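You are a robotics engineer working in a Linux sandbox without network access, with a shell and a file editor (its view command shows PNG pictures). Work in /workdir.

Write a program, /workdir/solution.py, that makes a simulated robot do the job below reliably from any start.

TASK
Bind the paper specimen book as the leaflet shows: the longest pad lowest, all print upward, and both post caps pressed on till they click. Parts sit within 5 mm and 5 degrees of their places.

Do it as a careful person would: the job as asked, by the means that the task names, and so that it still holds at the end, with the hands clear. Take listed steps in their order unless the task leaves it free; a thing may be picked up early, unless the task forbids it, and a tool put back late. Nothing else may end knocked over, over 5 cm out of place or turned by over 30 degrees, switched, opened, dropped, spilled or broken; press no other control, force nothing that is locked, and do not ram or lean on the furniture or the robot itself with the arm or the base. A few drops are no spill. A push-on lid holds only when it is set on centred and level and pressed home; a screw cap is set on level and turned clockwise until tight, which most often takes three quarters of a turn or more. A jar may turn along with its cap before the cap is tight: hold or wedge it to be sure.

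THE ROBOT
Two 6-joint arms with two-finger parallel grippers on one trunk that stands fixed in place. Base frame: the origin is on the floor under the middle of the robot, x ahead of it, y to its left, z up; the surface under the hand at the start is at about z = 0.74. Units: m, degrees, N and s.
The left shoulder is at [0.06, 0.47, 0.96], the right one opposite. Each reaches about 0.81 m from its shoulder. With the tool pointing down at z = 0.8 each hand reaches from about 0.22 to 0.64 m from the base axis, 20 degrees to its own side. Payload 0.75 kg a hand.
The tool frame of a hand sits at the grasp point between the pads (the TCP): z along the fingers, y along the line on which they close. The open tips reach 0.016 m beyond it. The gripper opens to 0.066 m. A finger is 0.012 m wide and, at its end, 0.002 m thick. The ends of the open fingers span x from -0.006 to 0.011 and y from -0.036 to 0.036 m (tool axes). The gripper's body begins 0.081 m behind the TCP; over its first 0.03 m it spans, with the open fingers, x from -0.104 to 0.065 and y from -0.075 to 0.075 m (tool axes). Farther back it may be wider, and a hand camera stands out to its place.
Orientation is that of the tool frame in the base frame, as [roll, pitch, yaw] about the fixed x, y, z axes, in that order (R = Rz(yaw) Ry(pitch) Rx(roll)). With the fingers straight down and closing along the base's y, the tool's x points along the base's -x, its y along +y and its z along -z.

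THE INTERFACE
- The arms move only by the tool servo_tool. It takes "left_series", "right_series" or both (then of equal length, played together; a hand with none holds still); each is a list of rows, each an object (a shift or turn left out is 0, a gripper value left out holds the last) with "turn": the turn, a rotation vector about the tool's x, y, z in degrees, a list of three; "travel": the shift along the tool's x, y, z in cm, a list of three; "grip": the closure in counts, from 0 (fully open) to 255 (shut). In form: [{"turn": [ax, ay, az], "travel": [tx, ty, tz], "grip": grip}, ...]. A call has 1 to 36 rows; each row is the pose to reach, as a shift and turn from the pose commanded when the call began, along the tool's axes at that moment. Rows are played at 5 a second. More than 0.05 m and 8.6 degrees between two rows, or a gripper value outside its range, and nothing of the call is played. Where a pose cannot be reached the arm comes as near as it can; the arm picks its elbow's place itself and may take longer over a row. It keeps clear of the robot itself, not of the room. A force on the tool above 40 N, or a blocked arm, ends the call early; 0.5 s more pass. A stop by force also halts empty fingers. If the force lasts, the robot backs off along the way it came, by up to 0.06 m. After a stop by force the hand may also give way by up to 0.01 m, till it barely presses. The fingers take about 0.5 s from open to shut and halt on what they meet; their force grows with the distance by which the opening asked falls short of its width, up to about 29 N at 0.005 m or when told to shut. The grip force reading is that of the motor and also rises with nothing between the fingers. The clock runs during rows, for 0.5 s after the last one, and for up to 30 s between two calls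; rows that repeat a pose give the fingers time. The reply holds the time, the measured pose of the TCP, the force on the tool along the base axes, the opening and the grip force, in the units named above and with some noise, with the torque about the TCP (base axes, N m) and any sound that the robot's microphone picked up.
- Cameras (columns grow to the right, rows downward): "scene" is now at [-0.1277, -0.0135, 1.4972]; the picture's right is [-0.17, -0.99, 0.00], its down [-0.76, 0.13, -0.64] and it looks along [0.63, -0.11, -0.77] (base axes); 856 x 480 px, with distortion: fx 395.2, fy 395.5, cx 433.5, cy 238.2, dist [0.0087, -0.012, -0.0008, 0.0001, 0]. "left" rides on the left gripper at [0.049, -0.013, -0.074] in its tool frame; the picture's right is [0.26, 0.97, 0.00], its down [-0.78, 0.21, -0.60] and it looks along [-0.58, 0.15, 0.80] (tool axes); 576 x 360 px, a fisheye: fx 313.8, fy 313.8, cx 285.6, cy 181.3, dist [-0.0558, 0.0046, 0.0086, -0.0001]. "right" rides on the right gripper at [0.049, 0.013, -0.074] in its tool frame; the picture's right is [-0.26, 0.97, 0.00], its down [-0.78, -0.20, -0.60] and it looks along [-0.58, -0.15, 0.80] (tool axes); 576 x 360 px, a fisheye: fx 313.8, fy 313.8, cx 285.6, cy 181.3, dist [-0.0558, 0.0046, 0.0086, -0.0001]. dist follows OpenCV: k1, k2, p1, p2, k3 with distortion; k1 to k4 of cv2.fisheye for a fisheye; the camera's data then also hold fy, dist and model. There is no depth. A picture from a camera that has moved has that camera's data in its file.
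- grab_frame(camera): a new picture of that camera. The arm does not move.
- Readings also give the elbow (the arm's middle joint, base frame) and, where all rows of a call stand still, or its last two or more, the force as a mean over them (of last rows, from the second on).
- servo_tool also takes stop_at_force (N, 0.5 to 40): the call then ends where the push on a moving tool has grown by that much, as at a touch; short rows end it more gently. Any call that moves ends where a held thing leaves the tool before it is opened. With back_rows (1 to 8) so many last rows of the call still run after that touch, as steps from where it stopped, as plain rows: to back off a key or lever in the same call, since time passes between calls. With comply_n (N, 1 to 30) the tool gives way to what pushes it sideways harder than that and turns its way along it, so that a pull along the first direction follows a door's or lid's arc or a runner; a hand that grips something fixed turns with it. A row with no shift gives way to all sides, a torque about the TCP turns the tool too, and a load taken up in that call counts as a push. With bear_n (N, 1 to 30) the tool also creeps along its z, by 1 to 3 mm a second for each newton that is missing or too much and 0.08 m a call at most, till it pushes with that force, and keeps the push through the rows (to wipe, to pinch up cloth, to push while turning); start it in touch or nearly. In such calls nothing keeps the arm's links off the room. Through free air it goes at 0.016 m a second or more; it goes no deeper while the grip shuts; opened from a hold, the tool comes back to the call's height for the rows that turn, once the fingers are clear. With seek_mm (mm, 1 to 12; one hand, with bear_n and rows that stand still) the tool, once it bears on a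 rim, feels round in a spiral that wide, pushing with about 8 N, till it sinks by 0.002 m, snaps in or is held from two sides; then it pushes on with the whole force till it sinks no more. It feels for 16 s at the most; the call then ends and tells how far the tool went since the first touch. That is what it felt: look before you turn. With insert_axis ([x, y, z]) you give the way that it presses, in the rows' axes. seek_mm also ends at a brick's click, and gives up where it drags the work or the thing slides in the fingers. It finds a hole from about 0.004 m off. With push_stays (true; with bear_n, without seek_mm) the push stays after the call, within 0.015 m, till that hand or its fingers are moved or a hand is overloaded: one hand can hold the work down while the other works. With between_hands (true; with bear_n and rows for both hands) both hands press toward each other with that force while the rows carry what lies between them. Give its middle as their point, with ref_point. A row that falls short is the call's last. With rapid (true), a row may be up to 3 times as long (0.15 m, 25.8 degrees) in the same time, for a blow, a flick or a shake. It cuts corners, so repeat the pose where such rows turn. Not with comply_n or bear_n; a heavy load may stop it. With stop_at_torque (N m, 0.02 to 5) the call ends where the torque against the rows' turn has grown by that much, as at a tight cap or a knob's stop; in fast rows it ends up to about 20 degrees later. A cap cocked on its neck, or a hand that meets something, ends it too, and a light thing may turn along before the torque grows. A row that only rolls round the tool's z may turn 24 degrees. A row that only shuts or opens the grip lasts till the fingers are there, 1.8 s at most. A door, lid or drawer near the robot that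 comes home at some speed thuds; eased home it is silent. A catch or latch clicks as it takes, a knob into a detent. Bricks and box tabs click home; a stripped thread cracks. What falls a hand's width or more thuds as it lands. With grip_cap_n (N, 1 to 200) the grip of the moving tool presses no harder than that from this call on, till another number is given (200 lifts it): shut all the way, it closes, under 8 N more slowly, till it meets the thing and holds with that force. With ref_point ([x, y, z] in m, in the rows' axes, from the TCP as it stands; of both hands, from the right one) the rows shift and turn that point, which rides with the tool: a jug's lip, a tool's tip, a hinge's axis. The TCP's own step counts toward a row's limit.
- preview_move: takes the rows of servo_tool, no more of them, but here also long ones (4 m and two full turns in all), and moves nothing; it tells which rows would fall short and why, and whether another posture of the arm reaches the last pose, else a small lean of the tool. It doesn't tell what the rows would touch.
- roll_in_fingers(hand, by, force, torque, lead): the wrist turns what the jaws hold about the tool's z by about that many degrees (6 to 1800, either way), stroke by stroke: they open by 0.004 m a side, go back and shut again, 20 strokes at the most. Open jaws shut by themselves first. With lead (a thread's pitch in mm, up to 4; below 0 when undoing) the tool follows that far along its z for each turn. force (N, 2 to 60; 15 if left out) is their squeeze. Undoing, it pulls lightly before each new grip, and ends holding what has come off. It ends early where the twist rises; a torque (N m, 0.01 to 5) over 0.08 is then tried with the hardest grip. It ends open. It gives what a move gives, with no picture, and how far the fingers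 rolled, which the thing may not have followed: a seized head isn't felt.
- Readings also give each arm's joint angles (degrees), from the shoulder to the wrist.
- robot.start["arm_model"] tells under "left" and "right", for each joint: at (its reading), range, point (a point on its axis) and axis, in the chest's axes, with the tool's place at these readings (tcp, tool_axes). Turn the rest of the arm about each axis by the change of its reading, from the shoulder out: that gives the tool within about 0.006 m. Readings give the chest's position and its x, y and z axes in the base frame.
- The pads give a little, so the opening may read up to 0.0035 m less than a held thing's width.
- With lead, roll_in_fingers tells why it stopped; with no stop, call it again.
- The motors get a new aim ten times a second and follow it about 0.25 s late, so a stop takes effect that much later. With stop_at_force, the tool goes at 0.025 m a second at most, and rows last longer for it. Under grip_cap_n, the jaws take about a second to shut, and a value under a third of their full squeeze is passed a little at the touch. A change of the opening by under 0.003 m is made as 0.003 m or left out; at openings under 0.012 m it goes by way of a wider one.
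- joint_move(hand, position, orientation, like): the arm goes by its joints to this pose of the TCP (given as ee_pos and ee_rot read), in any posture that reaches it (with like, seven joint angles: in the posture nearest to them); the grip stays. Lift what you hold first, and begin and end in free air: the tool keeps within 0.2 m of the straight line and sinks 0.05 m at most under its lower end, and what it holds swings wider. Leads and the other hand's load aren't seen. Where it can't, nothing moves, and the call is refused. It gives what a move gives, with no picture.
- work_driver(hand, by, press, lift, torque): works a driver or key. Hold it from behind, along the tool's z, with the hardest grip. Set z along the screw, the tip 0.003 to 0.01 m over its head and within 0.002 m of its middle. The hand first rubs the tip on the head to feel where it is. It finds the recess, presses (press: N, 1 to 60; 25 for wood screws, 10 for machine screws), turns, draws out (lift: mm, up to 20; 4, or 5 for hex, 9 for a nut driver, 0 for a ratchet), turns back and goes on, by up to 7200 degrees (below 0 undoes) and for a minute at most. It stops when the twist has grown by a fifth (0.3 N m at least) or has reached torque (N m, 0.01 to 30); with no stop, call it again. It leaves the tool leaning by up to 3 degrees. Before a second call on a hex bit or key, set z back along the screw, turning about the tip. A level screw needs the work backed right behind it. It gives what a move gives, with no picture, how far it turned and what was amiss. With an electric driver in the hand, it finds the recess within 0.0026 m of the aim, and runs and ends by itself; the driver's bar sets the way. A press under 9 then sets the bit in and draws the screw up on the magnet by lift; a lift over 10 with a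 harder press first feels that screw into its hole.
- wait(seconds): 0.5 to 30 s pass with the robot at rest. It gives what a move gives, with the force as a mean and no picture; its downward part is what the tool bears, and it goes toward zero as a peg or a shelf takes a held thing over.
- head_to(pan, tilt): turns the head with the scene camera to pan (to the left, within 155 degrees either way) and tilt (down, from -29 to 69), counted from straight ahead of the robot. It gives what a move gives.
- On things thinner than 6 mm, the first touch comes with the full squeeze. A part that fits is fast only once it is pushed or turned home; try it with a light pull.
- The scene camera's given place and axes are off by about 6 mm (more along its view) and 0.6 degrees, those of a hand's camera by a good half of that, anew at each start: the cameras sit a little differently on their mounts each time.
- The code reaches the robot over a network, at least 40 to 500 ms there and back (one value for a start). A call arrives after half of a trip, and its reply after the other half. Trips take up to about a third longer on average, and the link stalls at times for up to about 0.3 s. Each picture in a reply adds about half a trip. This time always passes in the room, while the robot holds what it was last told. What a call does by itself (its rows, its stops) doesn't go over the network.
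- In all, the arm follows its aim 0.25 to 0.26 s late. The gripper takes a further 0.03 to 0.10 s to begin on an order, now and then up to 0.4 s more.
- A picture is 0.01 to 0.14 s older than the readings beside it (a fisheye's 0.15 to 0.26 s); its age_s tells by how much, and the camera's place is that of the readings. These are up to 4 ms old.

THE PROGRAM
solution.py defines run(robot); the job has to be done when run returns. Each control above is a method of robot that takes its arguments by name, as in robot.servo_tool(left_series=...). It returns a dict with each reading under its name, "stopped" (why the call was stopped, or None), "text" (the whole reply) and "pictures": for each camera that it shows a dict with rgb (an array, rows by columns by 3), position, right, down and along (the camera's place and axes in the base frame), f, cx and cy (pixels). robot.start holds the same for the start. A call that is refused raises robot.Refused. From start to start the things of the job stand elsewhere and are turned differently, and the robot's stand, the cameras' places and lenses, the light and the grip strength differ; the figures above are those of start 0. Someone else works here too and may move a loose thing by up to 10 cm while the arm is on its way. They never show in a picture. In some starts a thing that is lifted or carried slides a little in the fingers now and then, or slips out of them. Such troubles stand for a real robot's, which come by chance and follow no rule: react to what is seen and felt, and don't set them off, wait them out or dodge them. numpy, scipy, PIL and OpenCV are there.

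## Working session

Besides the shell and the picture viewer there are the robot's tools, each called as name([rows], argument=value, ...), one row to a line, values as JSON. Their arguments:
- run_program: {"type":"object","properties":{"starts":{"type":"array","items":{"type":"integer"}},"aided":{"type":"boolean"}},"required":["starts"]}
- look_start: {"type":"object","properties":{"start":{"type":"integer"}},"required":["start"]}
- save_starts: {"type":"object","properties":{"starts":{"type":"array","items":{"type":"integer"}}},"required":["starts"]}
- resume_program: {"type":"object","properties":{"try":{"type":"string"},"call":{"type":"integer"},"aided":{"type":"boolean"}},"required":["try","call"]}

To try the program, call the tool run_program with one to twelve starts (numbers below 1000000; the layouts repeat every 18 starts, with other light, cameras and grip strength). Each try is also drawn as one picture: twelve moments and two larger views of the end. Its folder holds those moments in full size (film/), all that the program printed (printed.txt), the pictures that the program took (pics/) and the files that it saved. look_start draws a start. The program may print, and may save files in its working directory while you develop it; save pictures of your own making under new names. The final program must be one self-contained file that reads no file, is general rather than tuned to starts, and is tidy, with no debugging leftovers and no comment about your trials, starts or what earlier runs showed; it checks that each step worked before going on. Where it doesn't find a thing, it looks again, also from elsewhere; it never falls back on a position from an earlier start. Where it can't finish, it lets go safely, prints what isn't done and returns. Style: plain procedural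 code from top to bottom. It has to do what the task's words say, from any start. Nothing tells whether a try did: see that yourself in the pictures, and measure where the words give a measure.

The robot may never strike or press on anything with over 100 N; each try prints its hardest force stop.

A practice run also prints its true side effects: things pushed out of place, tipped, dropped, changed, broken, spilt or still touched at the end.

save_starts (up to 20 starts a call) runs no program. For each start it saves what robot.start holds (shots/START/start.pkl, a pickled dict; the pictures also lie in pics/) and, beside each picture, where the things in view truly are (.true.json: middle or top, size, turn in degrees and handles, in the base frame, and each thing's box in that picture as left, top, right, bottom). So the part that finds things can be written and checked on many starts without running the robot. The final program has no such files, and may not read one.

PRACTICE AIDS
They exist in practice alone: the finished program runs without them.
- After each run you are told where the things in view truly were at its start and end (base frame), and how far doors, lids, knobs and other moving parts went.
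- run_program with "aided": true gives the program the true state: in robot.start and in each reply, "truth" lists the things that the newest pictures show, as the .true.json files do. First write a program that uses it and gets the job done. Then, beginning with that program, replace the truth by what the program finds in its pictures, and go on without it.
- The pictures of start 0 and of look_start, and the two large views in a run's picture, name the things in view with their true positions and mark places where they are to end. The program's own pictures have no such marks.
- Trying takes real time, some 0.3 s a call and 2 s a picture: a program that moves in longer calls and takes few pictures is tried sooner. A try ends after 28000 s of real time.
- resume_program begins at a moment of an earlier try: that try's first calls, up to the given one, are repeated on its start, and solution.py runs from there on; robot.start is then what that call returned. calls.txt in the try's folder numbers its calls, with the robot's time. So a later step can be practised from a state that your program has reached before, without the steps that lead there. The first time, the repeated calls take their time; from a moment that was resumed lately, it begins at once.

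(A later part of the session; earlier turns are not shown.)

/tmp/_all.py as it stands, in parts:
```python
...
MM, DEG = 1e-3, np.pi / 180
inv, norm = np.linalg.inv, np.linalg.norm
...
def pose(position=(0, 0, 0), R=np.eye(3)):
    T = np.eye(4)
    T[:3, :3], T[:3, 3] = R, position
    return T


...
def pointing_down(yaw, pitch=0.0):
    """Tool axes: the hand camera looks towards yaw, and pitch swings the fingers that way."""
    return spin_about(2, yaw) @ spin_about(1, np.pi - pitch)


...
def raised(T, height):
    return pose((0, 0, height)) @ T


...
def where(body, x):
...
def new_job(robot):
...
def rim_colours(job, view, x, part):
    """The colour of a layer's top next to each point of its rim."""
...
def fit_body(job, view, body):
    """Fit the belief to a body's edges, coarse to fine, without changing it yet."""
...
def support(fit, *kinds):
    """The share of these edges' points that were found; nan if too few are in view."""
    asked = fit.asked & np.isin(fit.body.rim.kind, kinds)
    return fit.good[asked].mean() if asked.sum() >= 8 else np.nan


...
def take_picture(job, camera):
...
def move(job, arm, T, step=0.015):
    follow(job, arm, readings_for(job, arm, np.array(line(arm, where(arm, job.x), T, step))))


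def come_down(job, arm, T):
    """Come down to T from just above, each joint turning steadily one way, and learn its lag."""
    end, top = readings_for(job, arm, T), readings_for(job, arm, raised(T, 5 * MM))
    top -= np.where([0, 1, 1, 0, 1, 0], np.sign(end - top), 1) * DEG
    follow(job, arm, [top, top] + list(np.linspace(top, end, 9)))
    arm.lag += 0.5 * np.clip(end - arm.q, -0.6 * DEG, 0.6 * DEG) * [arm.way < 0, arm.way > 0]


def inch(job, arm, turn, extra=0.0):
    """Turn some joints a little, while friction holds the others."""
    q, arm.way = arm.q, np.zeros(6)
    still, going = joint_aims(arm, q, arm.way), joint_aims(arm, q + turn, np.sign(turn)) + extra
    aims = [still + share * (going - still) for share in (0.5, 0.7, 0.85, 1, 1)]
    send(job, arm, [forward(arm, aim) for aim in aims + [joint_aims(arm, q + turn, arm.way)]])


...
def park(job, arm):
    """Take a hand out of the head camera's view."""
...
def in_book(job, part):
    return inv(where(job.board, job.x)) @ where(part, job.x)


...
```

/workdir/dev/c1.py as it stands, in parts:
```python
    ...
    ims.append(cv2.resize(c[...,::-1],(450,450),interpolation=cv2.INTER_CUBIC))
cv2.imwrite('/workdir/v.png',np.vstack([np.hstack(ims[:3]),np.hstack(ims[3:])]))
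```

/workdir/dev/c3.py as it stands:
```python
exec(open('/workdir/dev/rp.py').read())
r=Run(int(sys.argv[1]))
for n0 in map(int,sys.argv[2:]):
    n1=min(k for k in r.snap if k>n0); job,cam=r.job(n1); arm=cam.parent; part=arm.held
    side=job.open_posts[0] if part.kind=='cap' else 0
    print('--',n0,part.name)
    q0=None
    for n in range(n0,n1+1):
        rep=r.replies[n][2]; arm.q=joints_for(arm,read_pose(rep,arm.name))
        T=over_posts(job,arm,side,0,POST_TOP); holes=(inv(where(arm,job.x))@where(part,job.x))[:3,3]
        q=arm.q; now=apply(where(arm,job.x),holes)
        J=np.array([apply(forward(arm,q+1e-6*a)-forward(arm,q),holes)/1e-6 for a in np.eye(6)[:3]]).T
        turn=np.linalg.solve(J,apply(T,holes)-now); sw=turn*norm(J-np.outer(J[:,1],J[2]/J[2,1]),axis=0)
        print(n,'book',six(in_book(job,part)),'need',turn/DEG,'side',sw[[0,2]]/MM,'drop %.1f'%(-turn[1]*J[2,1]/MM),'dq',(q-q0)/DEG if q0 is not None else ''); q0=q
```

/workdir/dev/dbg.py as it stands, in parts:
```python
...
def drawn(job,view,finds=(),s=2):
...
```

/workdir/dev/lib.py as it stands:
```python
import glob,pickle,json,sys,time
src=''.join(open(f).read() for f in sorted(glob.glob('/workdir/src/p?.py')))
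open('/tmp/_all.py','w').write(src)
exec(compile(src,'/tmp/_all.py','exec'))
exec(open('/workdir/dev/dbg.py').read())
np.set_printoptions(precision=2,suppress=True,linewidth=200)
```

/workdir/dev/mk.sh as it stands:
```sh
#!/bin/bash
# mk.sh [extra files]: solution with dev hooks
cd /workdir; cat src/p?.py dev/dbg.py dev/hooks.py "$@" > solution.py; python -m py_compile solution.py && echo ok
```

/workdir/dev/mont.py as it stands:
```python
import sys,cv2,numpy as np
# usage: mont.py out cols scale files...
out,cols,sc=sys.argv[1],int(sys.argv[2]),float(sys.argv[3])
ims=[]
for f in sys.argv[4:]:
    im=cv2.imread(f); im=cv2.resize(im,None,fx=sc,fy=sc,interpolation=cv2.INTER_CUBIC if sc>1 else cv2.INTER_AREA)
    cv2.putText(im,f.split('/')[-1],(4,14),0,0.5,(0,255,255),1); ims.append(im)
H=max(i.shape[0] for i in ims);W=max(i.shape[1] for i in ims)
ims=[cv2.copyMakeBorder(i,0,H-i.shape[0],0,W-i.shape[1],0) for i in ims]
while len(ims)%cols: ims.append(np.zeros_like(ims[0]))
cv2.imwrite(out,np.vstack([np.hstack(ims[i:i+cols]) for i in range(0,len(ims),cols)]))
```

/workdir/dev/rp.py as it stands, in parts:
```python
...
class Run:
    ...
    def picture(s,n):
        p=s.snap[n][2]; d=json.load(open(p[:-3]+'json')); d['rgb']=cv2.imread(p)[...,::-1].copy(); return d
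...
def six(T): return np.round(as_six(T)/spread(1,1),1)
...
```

```bash
cd /workdir && sed -i 's/for n in range(n0,n1+1):/for n in range(n0-1,n1):\n        if n==n0: continue/' dev/c3.py && python dev/c3.py 14 115 168 221 230 240 334
```

```text
-- 115 pink pad
114 book [-0.2 -0.1 74.6 -0.2  0.1 -0.1] need [ 0.02  0.77 -0.29] side [ 0.18 -1.55] drop 5.8 dq 
116 book [ 1.7 -2.3 77.3 -0.5 -0.  -0. ] need [-0.04  0.92  0.07] side [-0.31  0.37] drop 7.0 dq [ 0.08 -0.04 -0.57 -0.02  0.3   0.06]
117 book [ 0.6 -0.9 76.3 -0.3  0.1 -0. ] need [-0.01  0.94 -0.19] side [-0.06 -1.  ] drop 7.1 dq [-0.03 -0.02  0.27 -0.01 -0.03 -0.01]
118 book [ 0.5 -0.6 76.5 -0.2  0.2 -0. ] need [-0.02  1.   -0.27] side [-0.14 -1.4 ] drop 7.6 dq [ 0.03  0.01 -0.05 -0.05  0.17  0.06]
119 book [ 1.3 -1.8 78.2 -0.2  0.2 -0. ] need [-0.03  1.12 -0.09] side [-0.2  -0.46] drop 8.5 dq [ 0.    0.05 -0.48  0.02  0.43 -0.03]
120 book [ 0.2 -0.2 73.6  0.6  0.6  0. ] need [-0.01  0.58 -0.19] side [-0.1  -0.99] drop 4.4 dq [-0.04  0.68 -0.12  0.07  0.28 -0.15]
121 book [ 0.1 -0.1 73.7  0.6  0.6  0. ] need [-0.01  0.61 -0.22] side [-0.08 -1.16] drop 4.6 dq [-0.   -0.03  0.03 -0.   -0.   -0.  ]
122 book [ 0.7 -1.1 74.4  0.5  0.6  0.1] need [-0.    0.6  -0.04] side [-0.02 -0.19] drop 4.6 dq [ 0.01  0.06 -0.27 -0.04  0.12  0.02]
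123 book [-0.7  2.4 65.4  1.8  1.2 -0. ] need [-0.08 -0.54 -0.14] side [-0.58 -0.74] drop -4.1 dq [ 0.02  1.25 -0.06  0.09  0.2   0.05]
-- 168 blue pad
167 book [-0.9  0.5 74.2  0.2  0.1 -0. ] need [ 0.07  0.79 -0.42] side [ 0.51 -2.24] drop 5.9 dq 
169 book [ 0.8 -2.8 76.5 -0.3  0.   0.1] need [0.09 0.79 0.12] side [0.71 0.66] drop 6.0 dq [ 0.08  0.04 -0.62 -0.23  0.12  0.08]
170 book [ 1.7 -1.5 76.6 -0.2  0.1  0.1] need [-0.1   0.88 -0.02] side [-0.74 -0.12] drop 6.6 dq [ 0.21 -0.03  0.05 -0.06  0.12  0.25]
171 book [ 0.6 -2.  76.6 -0.2  0.1  0.1] need [ 0.07  0.88 -0.02] side [ 0.5  -0.12] drop 6.6 dq [-0.16 -0.01  0.02  0.   -0.02 -0.16]
172 book [ 0.5 -2.2 76.5 -0.3  0.1  0.1] need [ 0.08  0.87 -0.  ] side [ 0.59 -0.01] drop 6.5 dq [ 0.01 -0.04  0.07 -0.05 -0.12  0.04]
173 book [ 0.5 -2.2 76.5 -0.3  0.1  0.1] need [ 0.08  0.87 -0.  ] side [ 0.59 -0.01] drop 6.5 dq [0. 0. 0. 0. 0. 0.]
174 book [ 0.5 -2.2 76.5 -0.3  0.1  0.1] need [ 0.08  0.87 -0.  ] side [ 0.59 -0.01] drop 6.5 dq [0. 0. 0. 0. 0. 0.]
175 book [ 0.9 -2.  76.5 -0.3  0.1  0.1] need [ 0.03  0.87 -0.01] side [ 0.23 -0.04] drop 6.6 dq [ 0.05 -0.    0.   -0.    0.    0.05]
176 book [-0.2  0.6 65.4  0.7  0.6  0.1] need [-0.02 -0.72  0.2 ] side [-0.12  1.06] drop -5.4 dq [ 0.02  1.47  0.02  0.05 -0.32 -0.05]
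-- 221 yellow pad
220 book [ 0.6 -0.6 74.9 -0.   0.   0.1] need [-0.04  0.74 -0.16] side [-0.27 -0.86] drop 5.6 dq 
222 book [ 1.1 -1.3 76.6 -0.   0.   0.2] need [-0.04  0.93 -0.1 ] side [-0.34 -0.52] drop 7.0 dq [ 0.01 -0.05 -0.31  0.01  0.35 -0.12]
223 book [ 1.  -2.1 77.4  0.1  0.1  0.2] need [ 0.02  1.   -0.03] side [ 0.16 -0.17] drop 7.6 dq [-0.04  0.09 -0.34 -0.05  0.38 -0.03]
224 book [-0.2  0.6 70.2  1.   0.5  0.4] need [-0.02  0.1  -0.13] side [-0.13 -0.69] drop 0.8 dq [-0.03  0.92  0.06  0.14  0.04 -0.26]
-- 230 yellow pad
229 book [-0.5 -0.3 75.4  0.   0.  -0.4] need [ 0.08  0.91 -0.33] side [ 0.58 -1.75] drop 6.8 dq 
231 book [ 0.9 -1.3 77.3 -0.1  0.2 -0.1] need [-0.02  1.07 -0.17] side [-0.18 -0.92] drop 8.1 dq [ 0.22  0.02 -0.47 -0.25  0.44  0.13]
232 book [ 0.6 -0.4 74.3  0.3  0.4 -0.1] need [-0.04  0.66 -0.16] side [-0.3  -0.83] drop 5.0 dq [ 0.03  0.45 -0.07 -0.03  0.07 -0.05]
233 book [ 1.  -1.5 75.5  0.2  0.3 -0. ] need [-0.02  0.74 -0.02] side [-0.13 -0.09] drop 5.6 dq [-0.05 -0.03 -0.22  0.07  0.12 -0.1 ]
234 book [ 0.5  1.  68.1  1.1  0.8  0. ] need [-0.12 -0.24 -0.01] side [-0.9  -0.06] drop -1.8 dq [ 0.1   1.   -0.02 -0.01  0.01  0.05]
-- 240 yellow pad
239 book [-0.6  1.4 75.2 -0.1  0.1 -0.1] need [-0.02  1.05 -0.61] side [-0.18 -3.3 ] drop 7.9 dq 
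241 book [ 0.9 -1.7 77.2 -0.5 -0.1  0. ] need [ 0.    1.02 -0.1 ] side [ 0.02 -0.52] drop 7.6 dq [ 0.02  0.07 -0.57 -0.08  0.1  -0.06]
242 book [ 1.  -1.8 77.6 -0.5 -0.1  0. ] need [-0.    1.07 -0.1 ] side [-0.02 -0.51] drop 8.0 dq [ 0.   -0.02 -0.06  0.    0.08 -0.  ]
243 book [ 1.  -0.7 74.2 -0.   0.2  0.1] need [-0.07  0.59 -0.06] side [-0.52 -0.35] drop 4.5 dq [ 0.05  0.54 -0.14  0.03  0.13 -0.05]
244 book [ 1.3 -1.1 74.6 -0.   0.2  0.1] need [-0.08  0.61  0.  ] side [-0.57  0.02] drop 4.6 dq [ 0.01  0.03 -0.15  0.    0.12 -0.  ]
245 book [ 1.4 -1.3 74.6 -0.1  0.1  0.1] need [-0.08  0.58  0.04] side [-0.6   0.22] drop 4.4 dq [-0.02 -0.05  0.09  0.06 -0.17 -0.05]
246 book [ 0.2 -1.9 74.7 -0.1  0.1  0. ] need [0.1  0.6  0.04] side [0.77 0.21] drop 4.5 dq [-0.18 -0.01 -0.    0.    0.01 -0.08]
247 book [ 0.9 -1.4 74.8 -0.1  0.1  0. ] need [-0.01  0.63  0.01] side [-0.09  0.06] drop 4.7 dq [ 0.11 -0.02  0.01 -0.    0.01  0.11]
248 book [ 0.3 -0.  70.6  0.5  0.4  0.1] need [-0.03  0.08 -0.01] side [-0.23 -0.06] drop 0.6 dq [ 0.03  0.61 -0.08 -0.04  0.13 -0.03]
-- 334 white pad
333 book [-1.2 -0.4 74.7 -0.1  0.   0.3] need [ 0.17  0.83 -0.34] side [ 1.26 -1.82] drop 6.2 dq 
335 book [ 0.7 -1.9 77.4 -0.2  0.   0.3] need [ 0.04  1.05 -0.09] side [ 0.26 -0.47] drop 7.8 dq [ 0.15 -0.   -0.63 -0.02  0.55  0.13]
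336 book [ 0.8 -1.8 77.4 -0.2  0.   0.3] need [ 0.03  1.06 -0.1 ] side [ 0.21 -0.56] drop 7.9 dq [ 0.01 -0.01  0.02 -0.   -0.01  0.01]
337 book [ 0.4 -0.7 74.7  0.4  0.2  0.2] need [-0.    0.72 -0.15] side [-0.03 -0.82] drop 5.3 dq [-0.05  0.47 -0.17  0.18  0.3  -0.04]
338 book [ 0.9 -1.1 75.9  0.5  0.2  0.2] need [-0.04  0.86 -0.12] side [-0.3  -0.64] drop 6.4 dq [ 0.01  0.01 -0.3   0.07  0.38 -0.04]
339 book [ 0.9 -1.1 75.9  0.5  0.2  0.2] need [-0.04  0.86 -0.12] side [-0.3  -0.64] drop 6.4 dq [0. 0. 0. 0. 0. 0.]
340 book [ 0.9 -1.1 75.9  0.5  0.2  0.2] need [-0.04  0.86 -0.12] side [-0.3  -0.64] drop 6.4 dq [0. 0. 0. 0. 0. 0.]
341 book [ 0.7 -1.6 76.7  0.5  0.2  0.3] need [ 0.02  0.95 -0.1 ] side [ 0.12 -0.54] drop 7.1 dq [-0.06 -0.04 -0.12  0.01  0.15 -0.17]
342 book [ 0.7 -1.6 76.7  0.5  0.2  0.3] need [ 0.02  0.95 -0.1 ] side [ 0.12 -0.54] drop 7.1 dq [0. 0. 0. 0. 0. 0.]
343 book [-0.8  2.2 67.   2.1  0.9  0.2] need [-0.05 -0.28 -0.23] side [-0.35 -1.25] drop -2.1 dq [-0.01  1.5  -0.31  0.14  0.61 -0.03]
```

```bash
cd /workdir && cat > dev/crop.py <<'EOF'
exec(open('/workdir/dev/rp.py').read())
# crop.py run n... : re-match and show the area round the fingertips
r=Run(sys.argv[1]); ims=[]; S=3
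_mb=match_body; F=[]
def match_body(job,view,body): f=_mb(job,view,body); F.append((body,f)); return f
for n in map(int,sys.argv[2:]):
    job,cam=r.job(n); arm=cam.parent; F.clear(); v=take_picture(job,cam)
    if arm.held:
        for p in (arm.held,job.top): match_body(job,v,p)
        print(n,six(in_book(job,arm.held)),[(b.name,f and [round(support(f,k),1) for k in range(5)]) for b,f in F])
    im=drawn(job,v,[f for _,f in F if f],S)[30*S:230*S,170*S:410*S]; cv2.putText(im,str(n),(5,20),0,.7,(0,0,255),2); ims.append(im)
while len(ims)%2: ims.append(ims[0]*0)
cv2.imwrite('/workdir/v.png',np.vstack([np.hstack(ims[i:i+2]) for i in range(0,len(ims),2)]))
EOF
python dev/crop.py 14 219 221 249 263
```

```text
219 [10.1 -0.2 91.9  0.1  0.2 -0.1] [('yellow pad', [np.float64(1.0), np.float64(0.9), np.float64(0.7), np.float64(1.0), nan]), ('blue pad', [np.float64(0.9), np.float64(0.6), nan, nan, np.float64(1.0)])]
221 [ 0.4 -0.7 74.9  0.2  0.1  0.1] [('yellow pad', [np.float64(1.0), np.float64(0.5), np.float64(0.8), np.float64(1.0), nan]), ('blue pad', [np.float64(1.0), np.float64(1.0), nan, nan, nan])]
249 [ 0.1 -0.  70.7  0.8  3.4  0.5] [('yellow pad', [np.float64(1.0), np.float64(0.7), np.float64(0.9), np.float64(1.0), nan]), ('blue pad', [np.float64(1.0), np.float64(1.0), nan, nan, nan])]
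263 [ 2.   0.7 65.9  1.6  1.2  0.3] [('yellow pad', [np.float64(1.0), np.float64(0.7), np.float64(0.8), np.float64(1.0), nan]), ('blue pad', [np.float64(1.0), np.float64(1.0), nan, np.float64(0.0), nan])]
```

View /workdir/v.png

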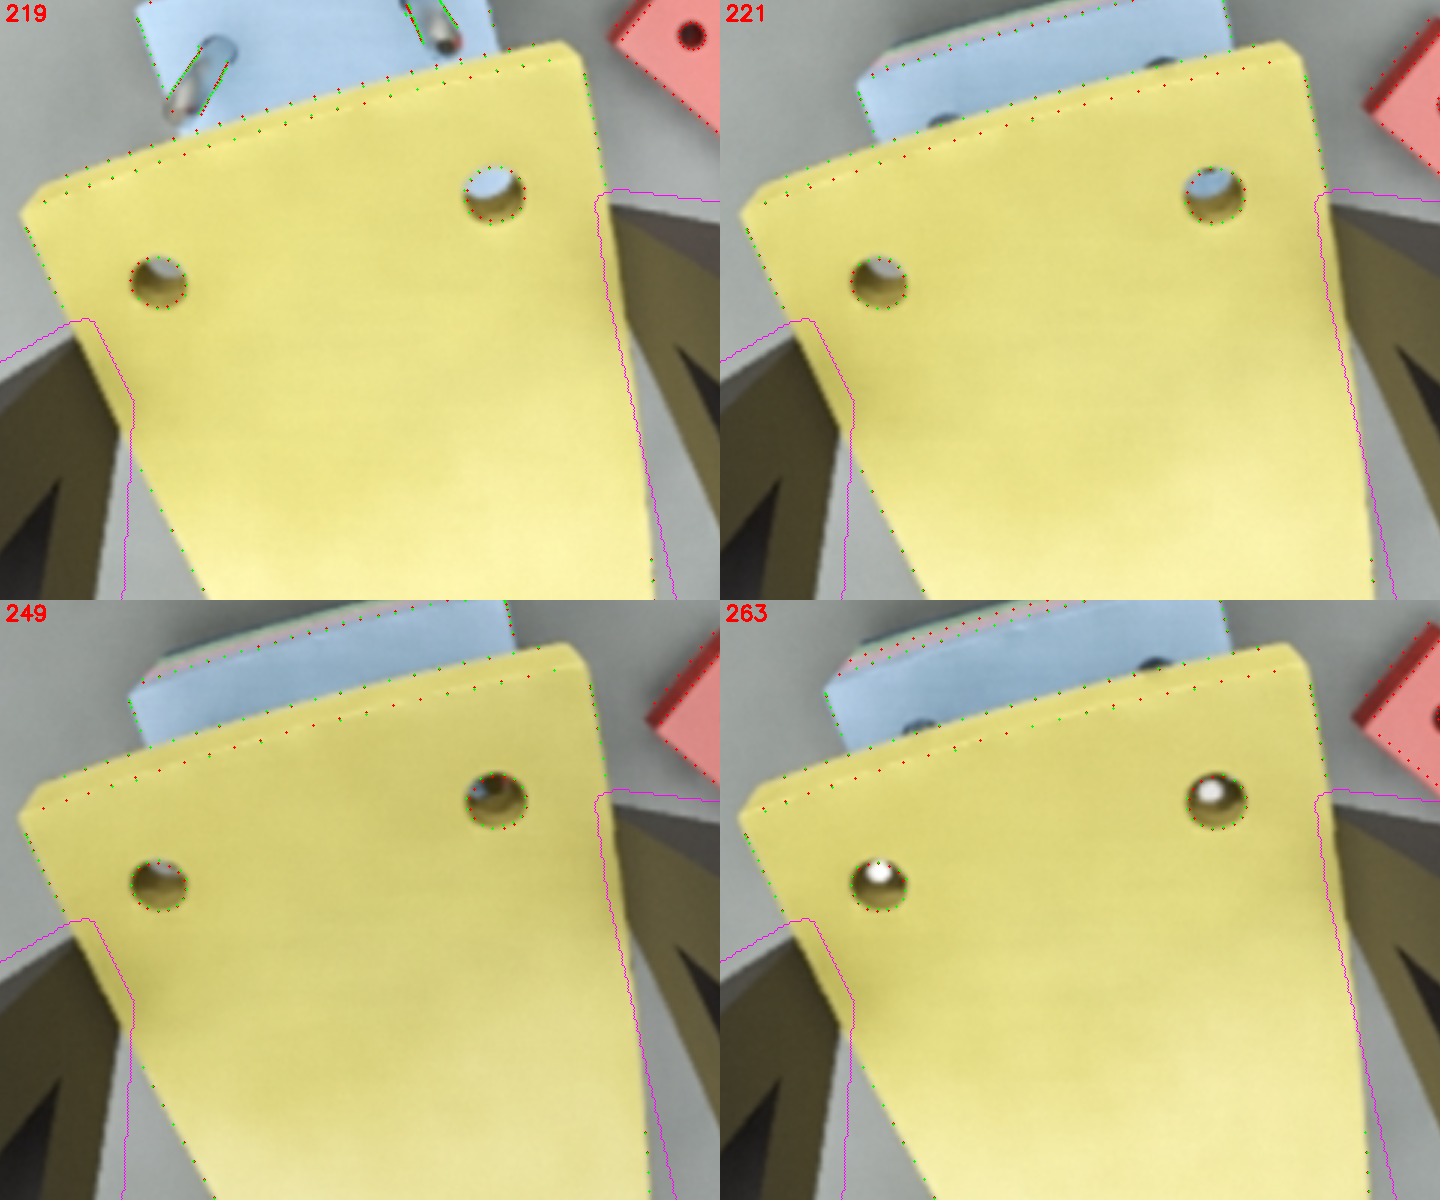

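```bash
cd /workdir && cat > dev/x1.py <<'EOF'
def _run(robot):
    job=new_job(robot); rng=np.random.default_rng(1); D=[]
    for arm in job.arms: park(job,arm)
    for arm,T in ((job.arms[1],pose((0.43,-0.25,0.90),pointing_down(-88*DEG))),(job.arms[0],pose((0.33,0.1,0.90),pointing_down(10*DEG)))):
        move(job,arm,raised(T,.02),.03)
        for j in (4,3,2,0,(3,4)):
            come_down(job,arm,T)
            for k in range(12):
                turn=np.zeros(6); turn[list(np.atleast_1d(j))]=rng.choice([-1,1],np.size(j))*rng.uniform(0.3,1.6,np.size(j))*DEG
                turn/=np.array([7.5,1,5.3,3.7,3.7,1])
                q=arm.q; inch(job,arm,turn); D.append((arm.name,j,turn/DEG,(arm.q-q)/DEG,arm.lag/DEG))
        park(job,arm)
    pickle.dump(D,open('D.pkl','wb'))
EOF
dev/mk.sh dev/x1.py
```

```text
ok
```

run_program(starts=[0], aided=true)

```text
start 0: the program ran to its end; ended at 276 s after 140 calls; force stops 0; side effects: none; picture: runs/015_start0/film.png
truly, at the start (base frame, m): back board middle [0.436, -0.169, 0.775], turned 92.0 degrees; green paper pad middle [0.309, -0.407, 0.744], turned -83.0 degrees; pink paper pad middle [0.423, 0.098, 0.744], turned -119.0 degrees; blue paper pad middle [0.553, -0.182, 0.744], turned -85.0 degrees; yellow paper pad middle [0.541, 0.052, 0.744], turned 86.0 degrees; orange paper pad middle [0.305, 0.114, 0.744], turned -86.0 degrees; white paper pad middle [0.434, -0.365, 0.744], turned -91.0 degrees; front cover middle [0.315, -0.061, 0.753], turned -72.0 degrees; spine bar middle [0.354, -0.234, 0.744], turned -137.0 degrees; post cap middle [0.423, -0.446, 0.746], turned -64.0 degrees; post cap middle [0.567, -0.332, 0.746], turned -6.0 degrees; specimen book leaflet middle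 [0.744, -0.121, 0.873], turned -87.0 degrees
truly, at the end (base frame, m): back board middle [0.436, -0.169, 0.775], turned 92.0 degrees; green paper pad middle [0.309, -0.407, 0.744], turned -83.0 degrees; pink paper pad middle [0.423, 0.098, 0.744], turned -119.0 degrees; blue paper pad middle [0.553, -0.182, 0.744], turned -85.0 degrees; yellow paper pad middle [0.541, 0.052, 0.744], turned 86.0 degrees; orange paper pad middle [0.305, 0.114, 0.744], turned -86.0 degrees; white paper pad middle [0.434, -0.365, 0.744], turned -91.0 degrees; front cover middle [0.315, -0.061, 0.753], turned -72.0 degrees; spine bar middle [0.354, -0.234, 0.744], turned -137.0 degrees; post cap middle [0.423, -0.446, 0.746], turned -64.0 degrees; post cap middle [0.567, -0.332, 0.746], turned -6.0 degrees; yellow tier card middle [0.378, 0.855, 0.781], turned -90.0 degrees; orange tier card middle [0.426, 0.855, 0.793], turned -90.0 degrees; red tier card middle [0.474, 0.855, 0.804], turned -90.0 degrees
```

```bash
cd /workdir && python - <<'EOF'
import pickle,numpy as np,glob
np.set_printoptions(precision=2,suppress=True,linewidth=200)
D=pickle.load(open(sorted(glob.glob('runs/*/D.pkl'))[-1],'rb'))
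last=None
for a,j,t,d,lag in D:
    if (a,j)!=last: print('\n--',a,j,end=': '); last=(a,j)
    if j==(3,4): print(f'[{t[3]:.2f}>{d[3]:.2f} {t[4]:.2f}>{d[4]:.2f}]',end=' '); continue
    o=d.copy(); o[j]=0; k=np.abs(o[:5]).argmax()
    print(f'{t[j]:.2f}>{d[j]:.2f}'+(f'({k}:{o[k]:.2f})' if abs(o[k])>.045 else ''),end='  ')
EOF
```

```text
-- right 4: -0.42>-0.31(2:-0.06)  0.13>0.04(3:-0.10)  0.19>-0.01  0.23>0.00  -0.22>0.07(3:-0.10)  0.27>0.02(0:-0.06)  -0.35>-0.36(3:-0.06)  -0.27>0.00  0.36>0.40(3:-0.13)  -0.19>0.01  -0.13>-0.10(3:-0.05)  -0.22>-0.01  
-- right 3: 0.17>0.01(4:0.15)  -0.34>-0.15  -0.25>-0.00  -0.43>-0.10(4:0.06)  0.34>0.34(4:-0.07)  0.27>0.00  0.14>0.00  -0.42>-0.59(4:-0.14)  -0.12>-0.15(2:-0.05)  0.30>0.05(4:0.10)  -0.30>-0.15(2:0.09)  0.40>0.50(4:0.21)  
-- right 2: -0.19>-0.30(4:-0.09)  -0.17>-0.41(4:0.09)  -0.21>-0.38(4:0.11)  -0.27>-0.40(4:-0.09)  -0.12>-0.01(4:-0.12)  0.26>0.40  0.18>0.26  0.24>0.21(3:-0.09)  -0.26>-0.60(4:0.16)  -0.22>-0.10(4:-0.12)  0.10>0.20  0.25>0.20(4:-0.19)  
-- right 0: -0.05>-0.11(4:0.25)  -0.19>-0.25  0.19>0.07(4:0.24)  0.12>0.14(4:0.14)  0.04>0.02  -0.15>-0.25  -0.18>-0.29  0.09>0.07(3:-0.10)  -0.15>-0.24(4:0.15)  -0.18>-0.25(2:-0.05)  0.07>0.00  0.12>0.10(4:0.14)  
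-- right (3, 4): [-0.23>-0.17 0.29>0.55] [0.32>0.03 -0.40>-0.38] [0.39>0.36 0.31>0.36] [-0.35>-0.30 -0.16>-0.03] [0.10>0.05 0.37>0.07] [-0.21>-0.10 -0.19>0.03] [-0.14>-0.04 0.22>0.11] [0.17>-0.01 -0.23>-0.22] [0.30>0.00 -0.21>0.00] [-0.31>-0.28 0.23>0.43] [0.30>0.26 0.37>0.41] [-0.27>-0.10 -0.15>0.06] 
-- left 4: 0.17>0.26(2:-0.08)  0.17>-0.01  -0.17>-0.25(2:0.06)  -0.35>-0.12(3:0.05)  -0.13>-0.10(3:-0.05)  0.21>0.24  -0.31>-0.28(3:0.10)  -0.24>-0.12(2:0.07)  -0.38>-0.18(2:-0.19)  0.34>0.02  0.24>0.00  -0.21>-0.25(2:0.07)  
-- left 3: -0.15>0.00(2:0.07)  -0.18>-0.29(4:0.16)  -0.19>0.00  -0.28>0.00  -0.35>-0.24  0.36>0.24  0.29>-0.05(4:-0.10)  0.40>0.24  0.26>-0.00  0.11>0.00  -0.16>-0.29(4:-0.09)  -0.13>-0.00  
-- left 2: 0.25>0.23(4:0.27)  0.13>0.38(4:0.08)  0.19>0.37(4:-0.11)  0.09>0.45  -0.16>-0.31(3:0.10)  0.13>0.37(4:0.07)  0.09>0.27(3:-0.10)  0.24>0.41(4:-0.09)  0.15>0.40(4:-0.10)  -0.11>-0.08(4:-0.22)  -0.15>-0.18(1:-0.06)  0.30>0.50(1:0.05)  
-- left 0: -0.16>-0.10(2:-0.14)  0.13>0.31(2:0.08)  0.11>0.11(4:0.07)  -0.20>-0.05(3:-0.10)  0.21>0.34(3:-0.10)  -0.17>-0.37(3:0.10)  0.15>0.13(4:0.10)  -0.11>-0.11(4:0.19)  -0.13>-0.10(2:0.05)  -0.04>-0.07  -0.21>-0.15  -0.09>-0.07  
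-- left (3, 4): [0.24>0.29 0.15>0.35] [-0.09>-0.10 0.19>0.05] [-0.17>-0.29 0.38>0.58] [-0.36>-0.29 0.30>0.34] [-0.35>-0.29 -0.09>-0.08] [-0.21>-0.00 -0.25>0.01] [0.16>0.24 -0.28>-0.23] [-0.36>0.00 -0.29>0.02] [-0.34>-0.34 0.29>0.50] [-0.36>-0.29 -0.17>-0.15] [0.42>0.24 -0.27>0.01] [0.27>0.19 0.30>0.63] 
```

```bash
cd /workdir && python dev/mont.py v.png 2 0.9 runs/014_start0/d{064,371,134,265}.jpg
```

```text
(no output)
```

View /workdir/v.png

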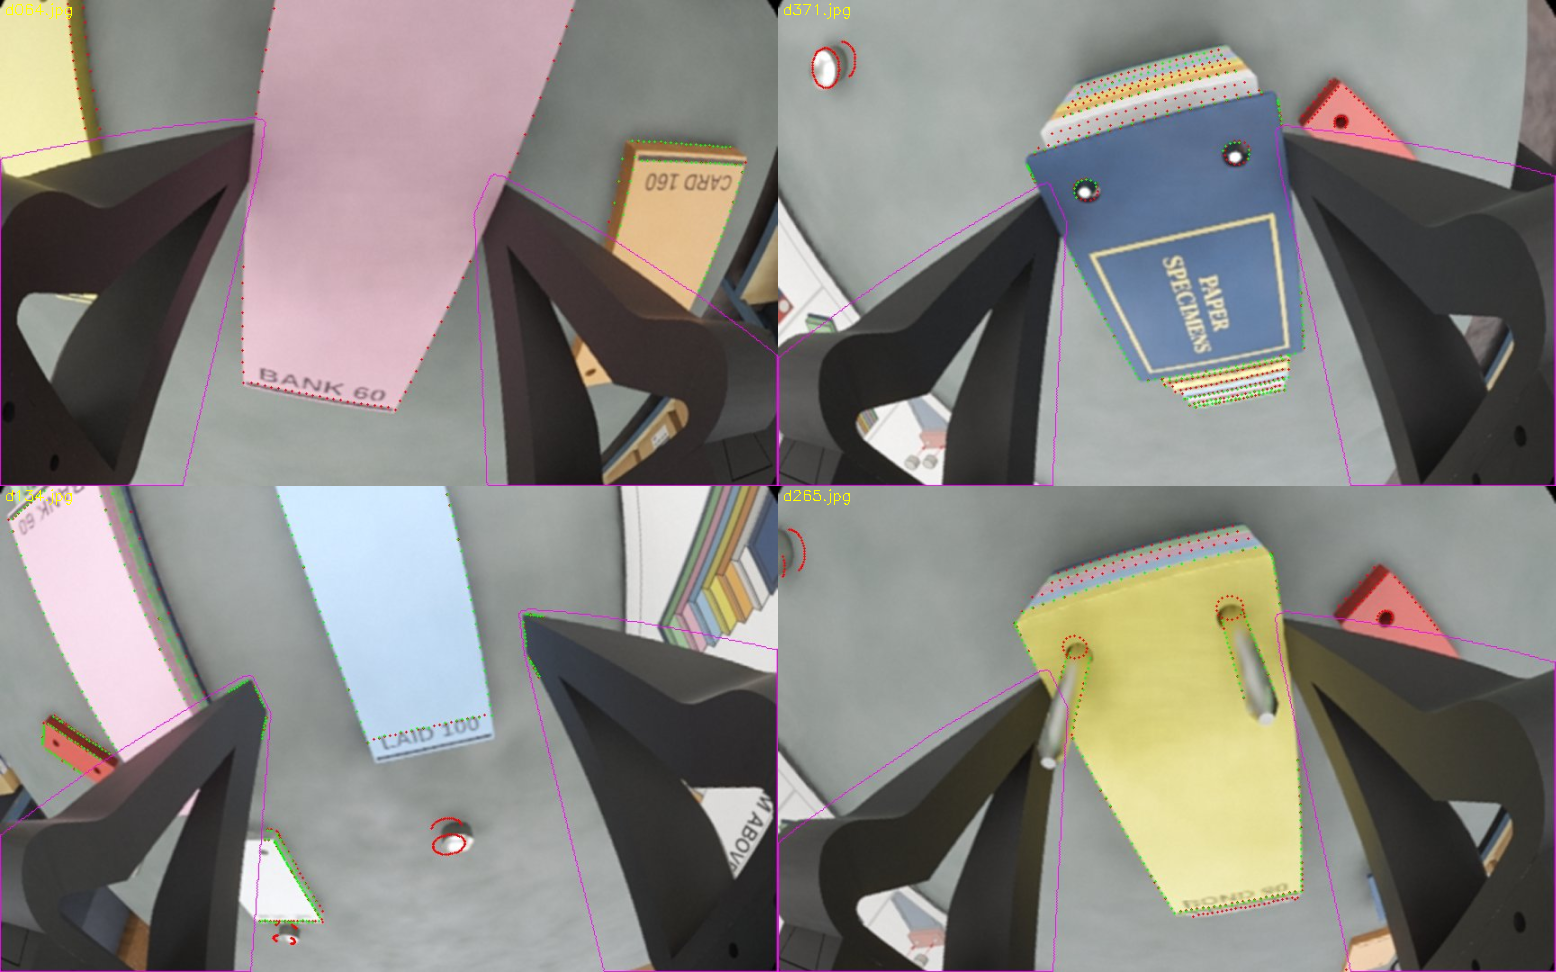

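```bash
cd /workdir && cat > dev/c4.py <<'EOF'
exec(open('/workdir/dev/rp.py').read())
r=Run(sys.argv[1]); n=int(sys.argv[2])
job,cam=r.job(n); v=take_picture(job,cam); print('table',v.table)
for i in map(int,sys.argv[3:]):
    p=job.parts[i]; f=fit_body(job,v,p)
    print(p.name,'top',rim_colours(job,v,job.x,p)[::40].round(), 'usual',v.table+p.shade if p.shade else '')
    if f: print([round(float(support(f,k)),2) for k in range(5)],'asked',[int((f.asked&(p.rim.kind==k)).sum()) for k in range(5)],'maha',(f.x-job.x)@np.linalg.solve(job.P,f.x-job.x),'moved',six(inv(where(p,job.x))@where(p,f.x)))
EOF
python dev/c4.py 14 64 2; python dev/c4.py 14 61 2; python dev/c4.py 14 371 6; python -c "
exec(open('/workdir/dev/rp.py').read())
p=Run(14).picture(64)['rgb']; print(p[60,300],p[200,250],p[250,230],p[60,480],p[320,280])"
```

```text
table [157.02 163.24 158.17]
pink pad top [[200. 167. 178.]
 [200. 168. 179.]
 [198. 169. 179.]
 [224. 189. 201.]
 [200. 167. 178.]
 [216. 182. 193.]
 [200. 168. 179.]] usual [255.02 222.24 233.17]
[1.0, 0.24, nan, nan, nan] asked [39, 21, 0, 0, 0] maha 0.016278726128776323 moved [ 0.1 -0.  -0.1 -0.  -0.   0. ]
table [142.15 146.38 138.8 ]
pink pad top [[214. 180. 191.]
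 [216. 182. 193.]
 [205. 173. 183.]
 [219. 183. 195.]
 [215. 181. 192.]
 [210. 174. 186.]
 [217. 183. 194.]] usual [240.15 205.38 213.8 ]
[1.0, 1.0, nan, nan, nan] asked [39, 21, 0, 0, 0] maha 0.057511323661966596 moved [ 0.4  0.1 -0.1 -0.  -0.1  0. ]
table [169.7  176.07 173.45]
white pad top [[255. 255. 255.]
 [255. 255. 255.]
 [255. 255. 255.]
 [255. 255. 255.]
 [255. 255. 255.]
 [255. 255. 255.]] usual [265.7  265.07 265.45]
[nan, 0.0, nan, nan, nan] asked [2, 21, 0, 0, 0] maha 0.0 moved [-0. -0.  0.  0.  0.  0.]
[199 166 177] [208 174 183] [226 191 203] [126 131 126] [160 165 160]
```

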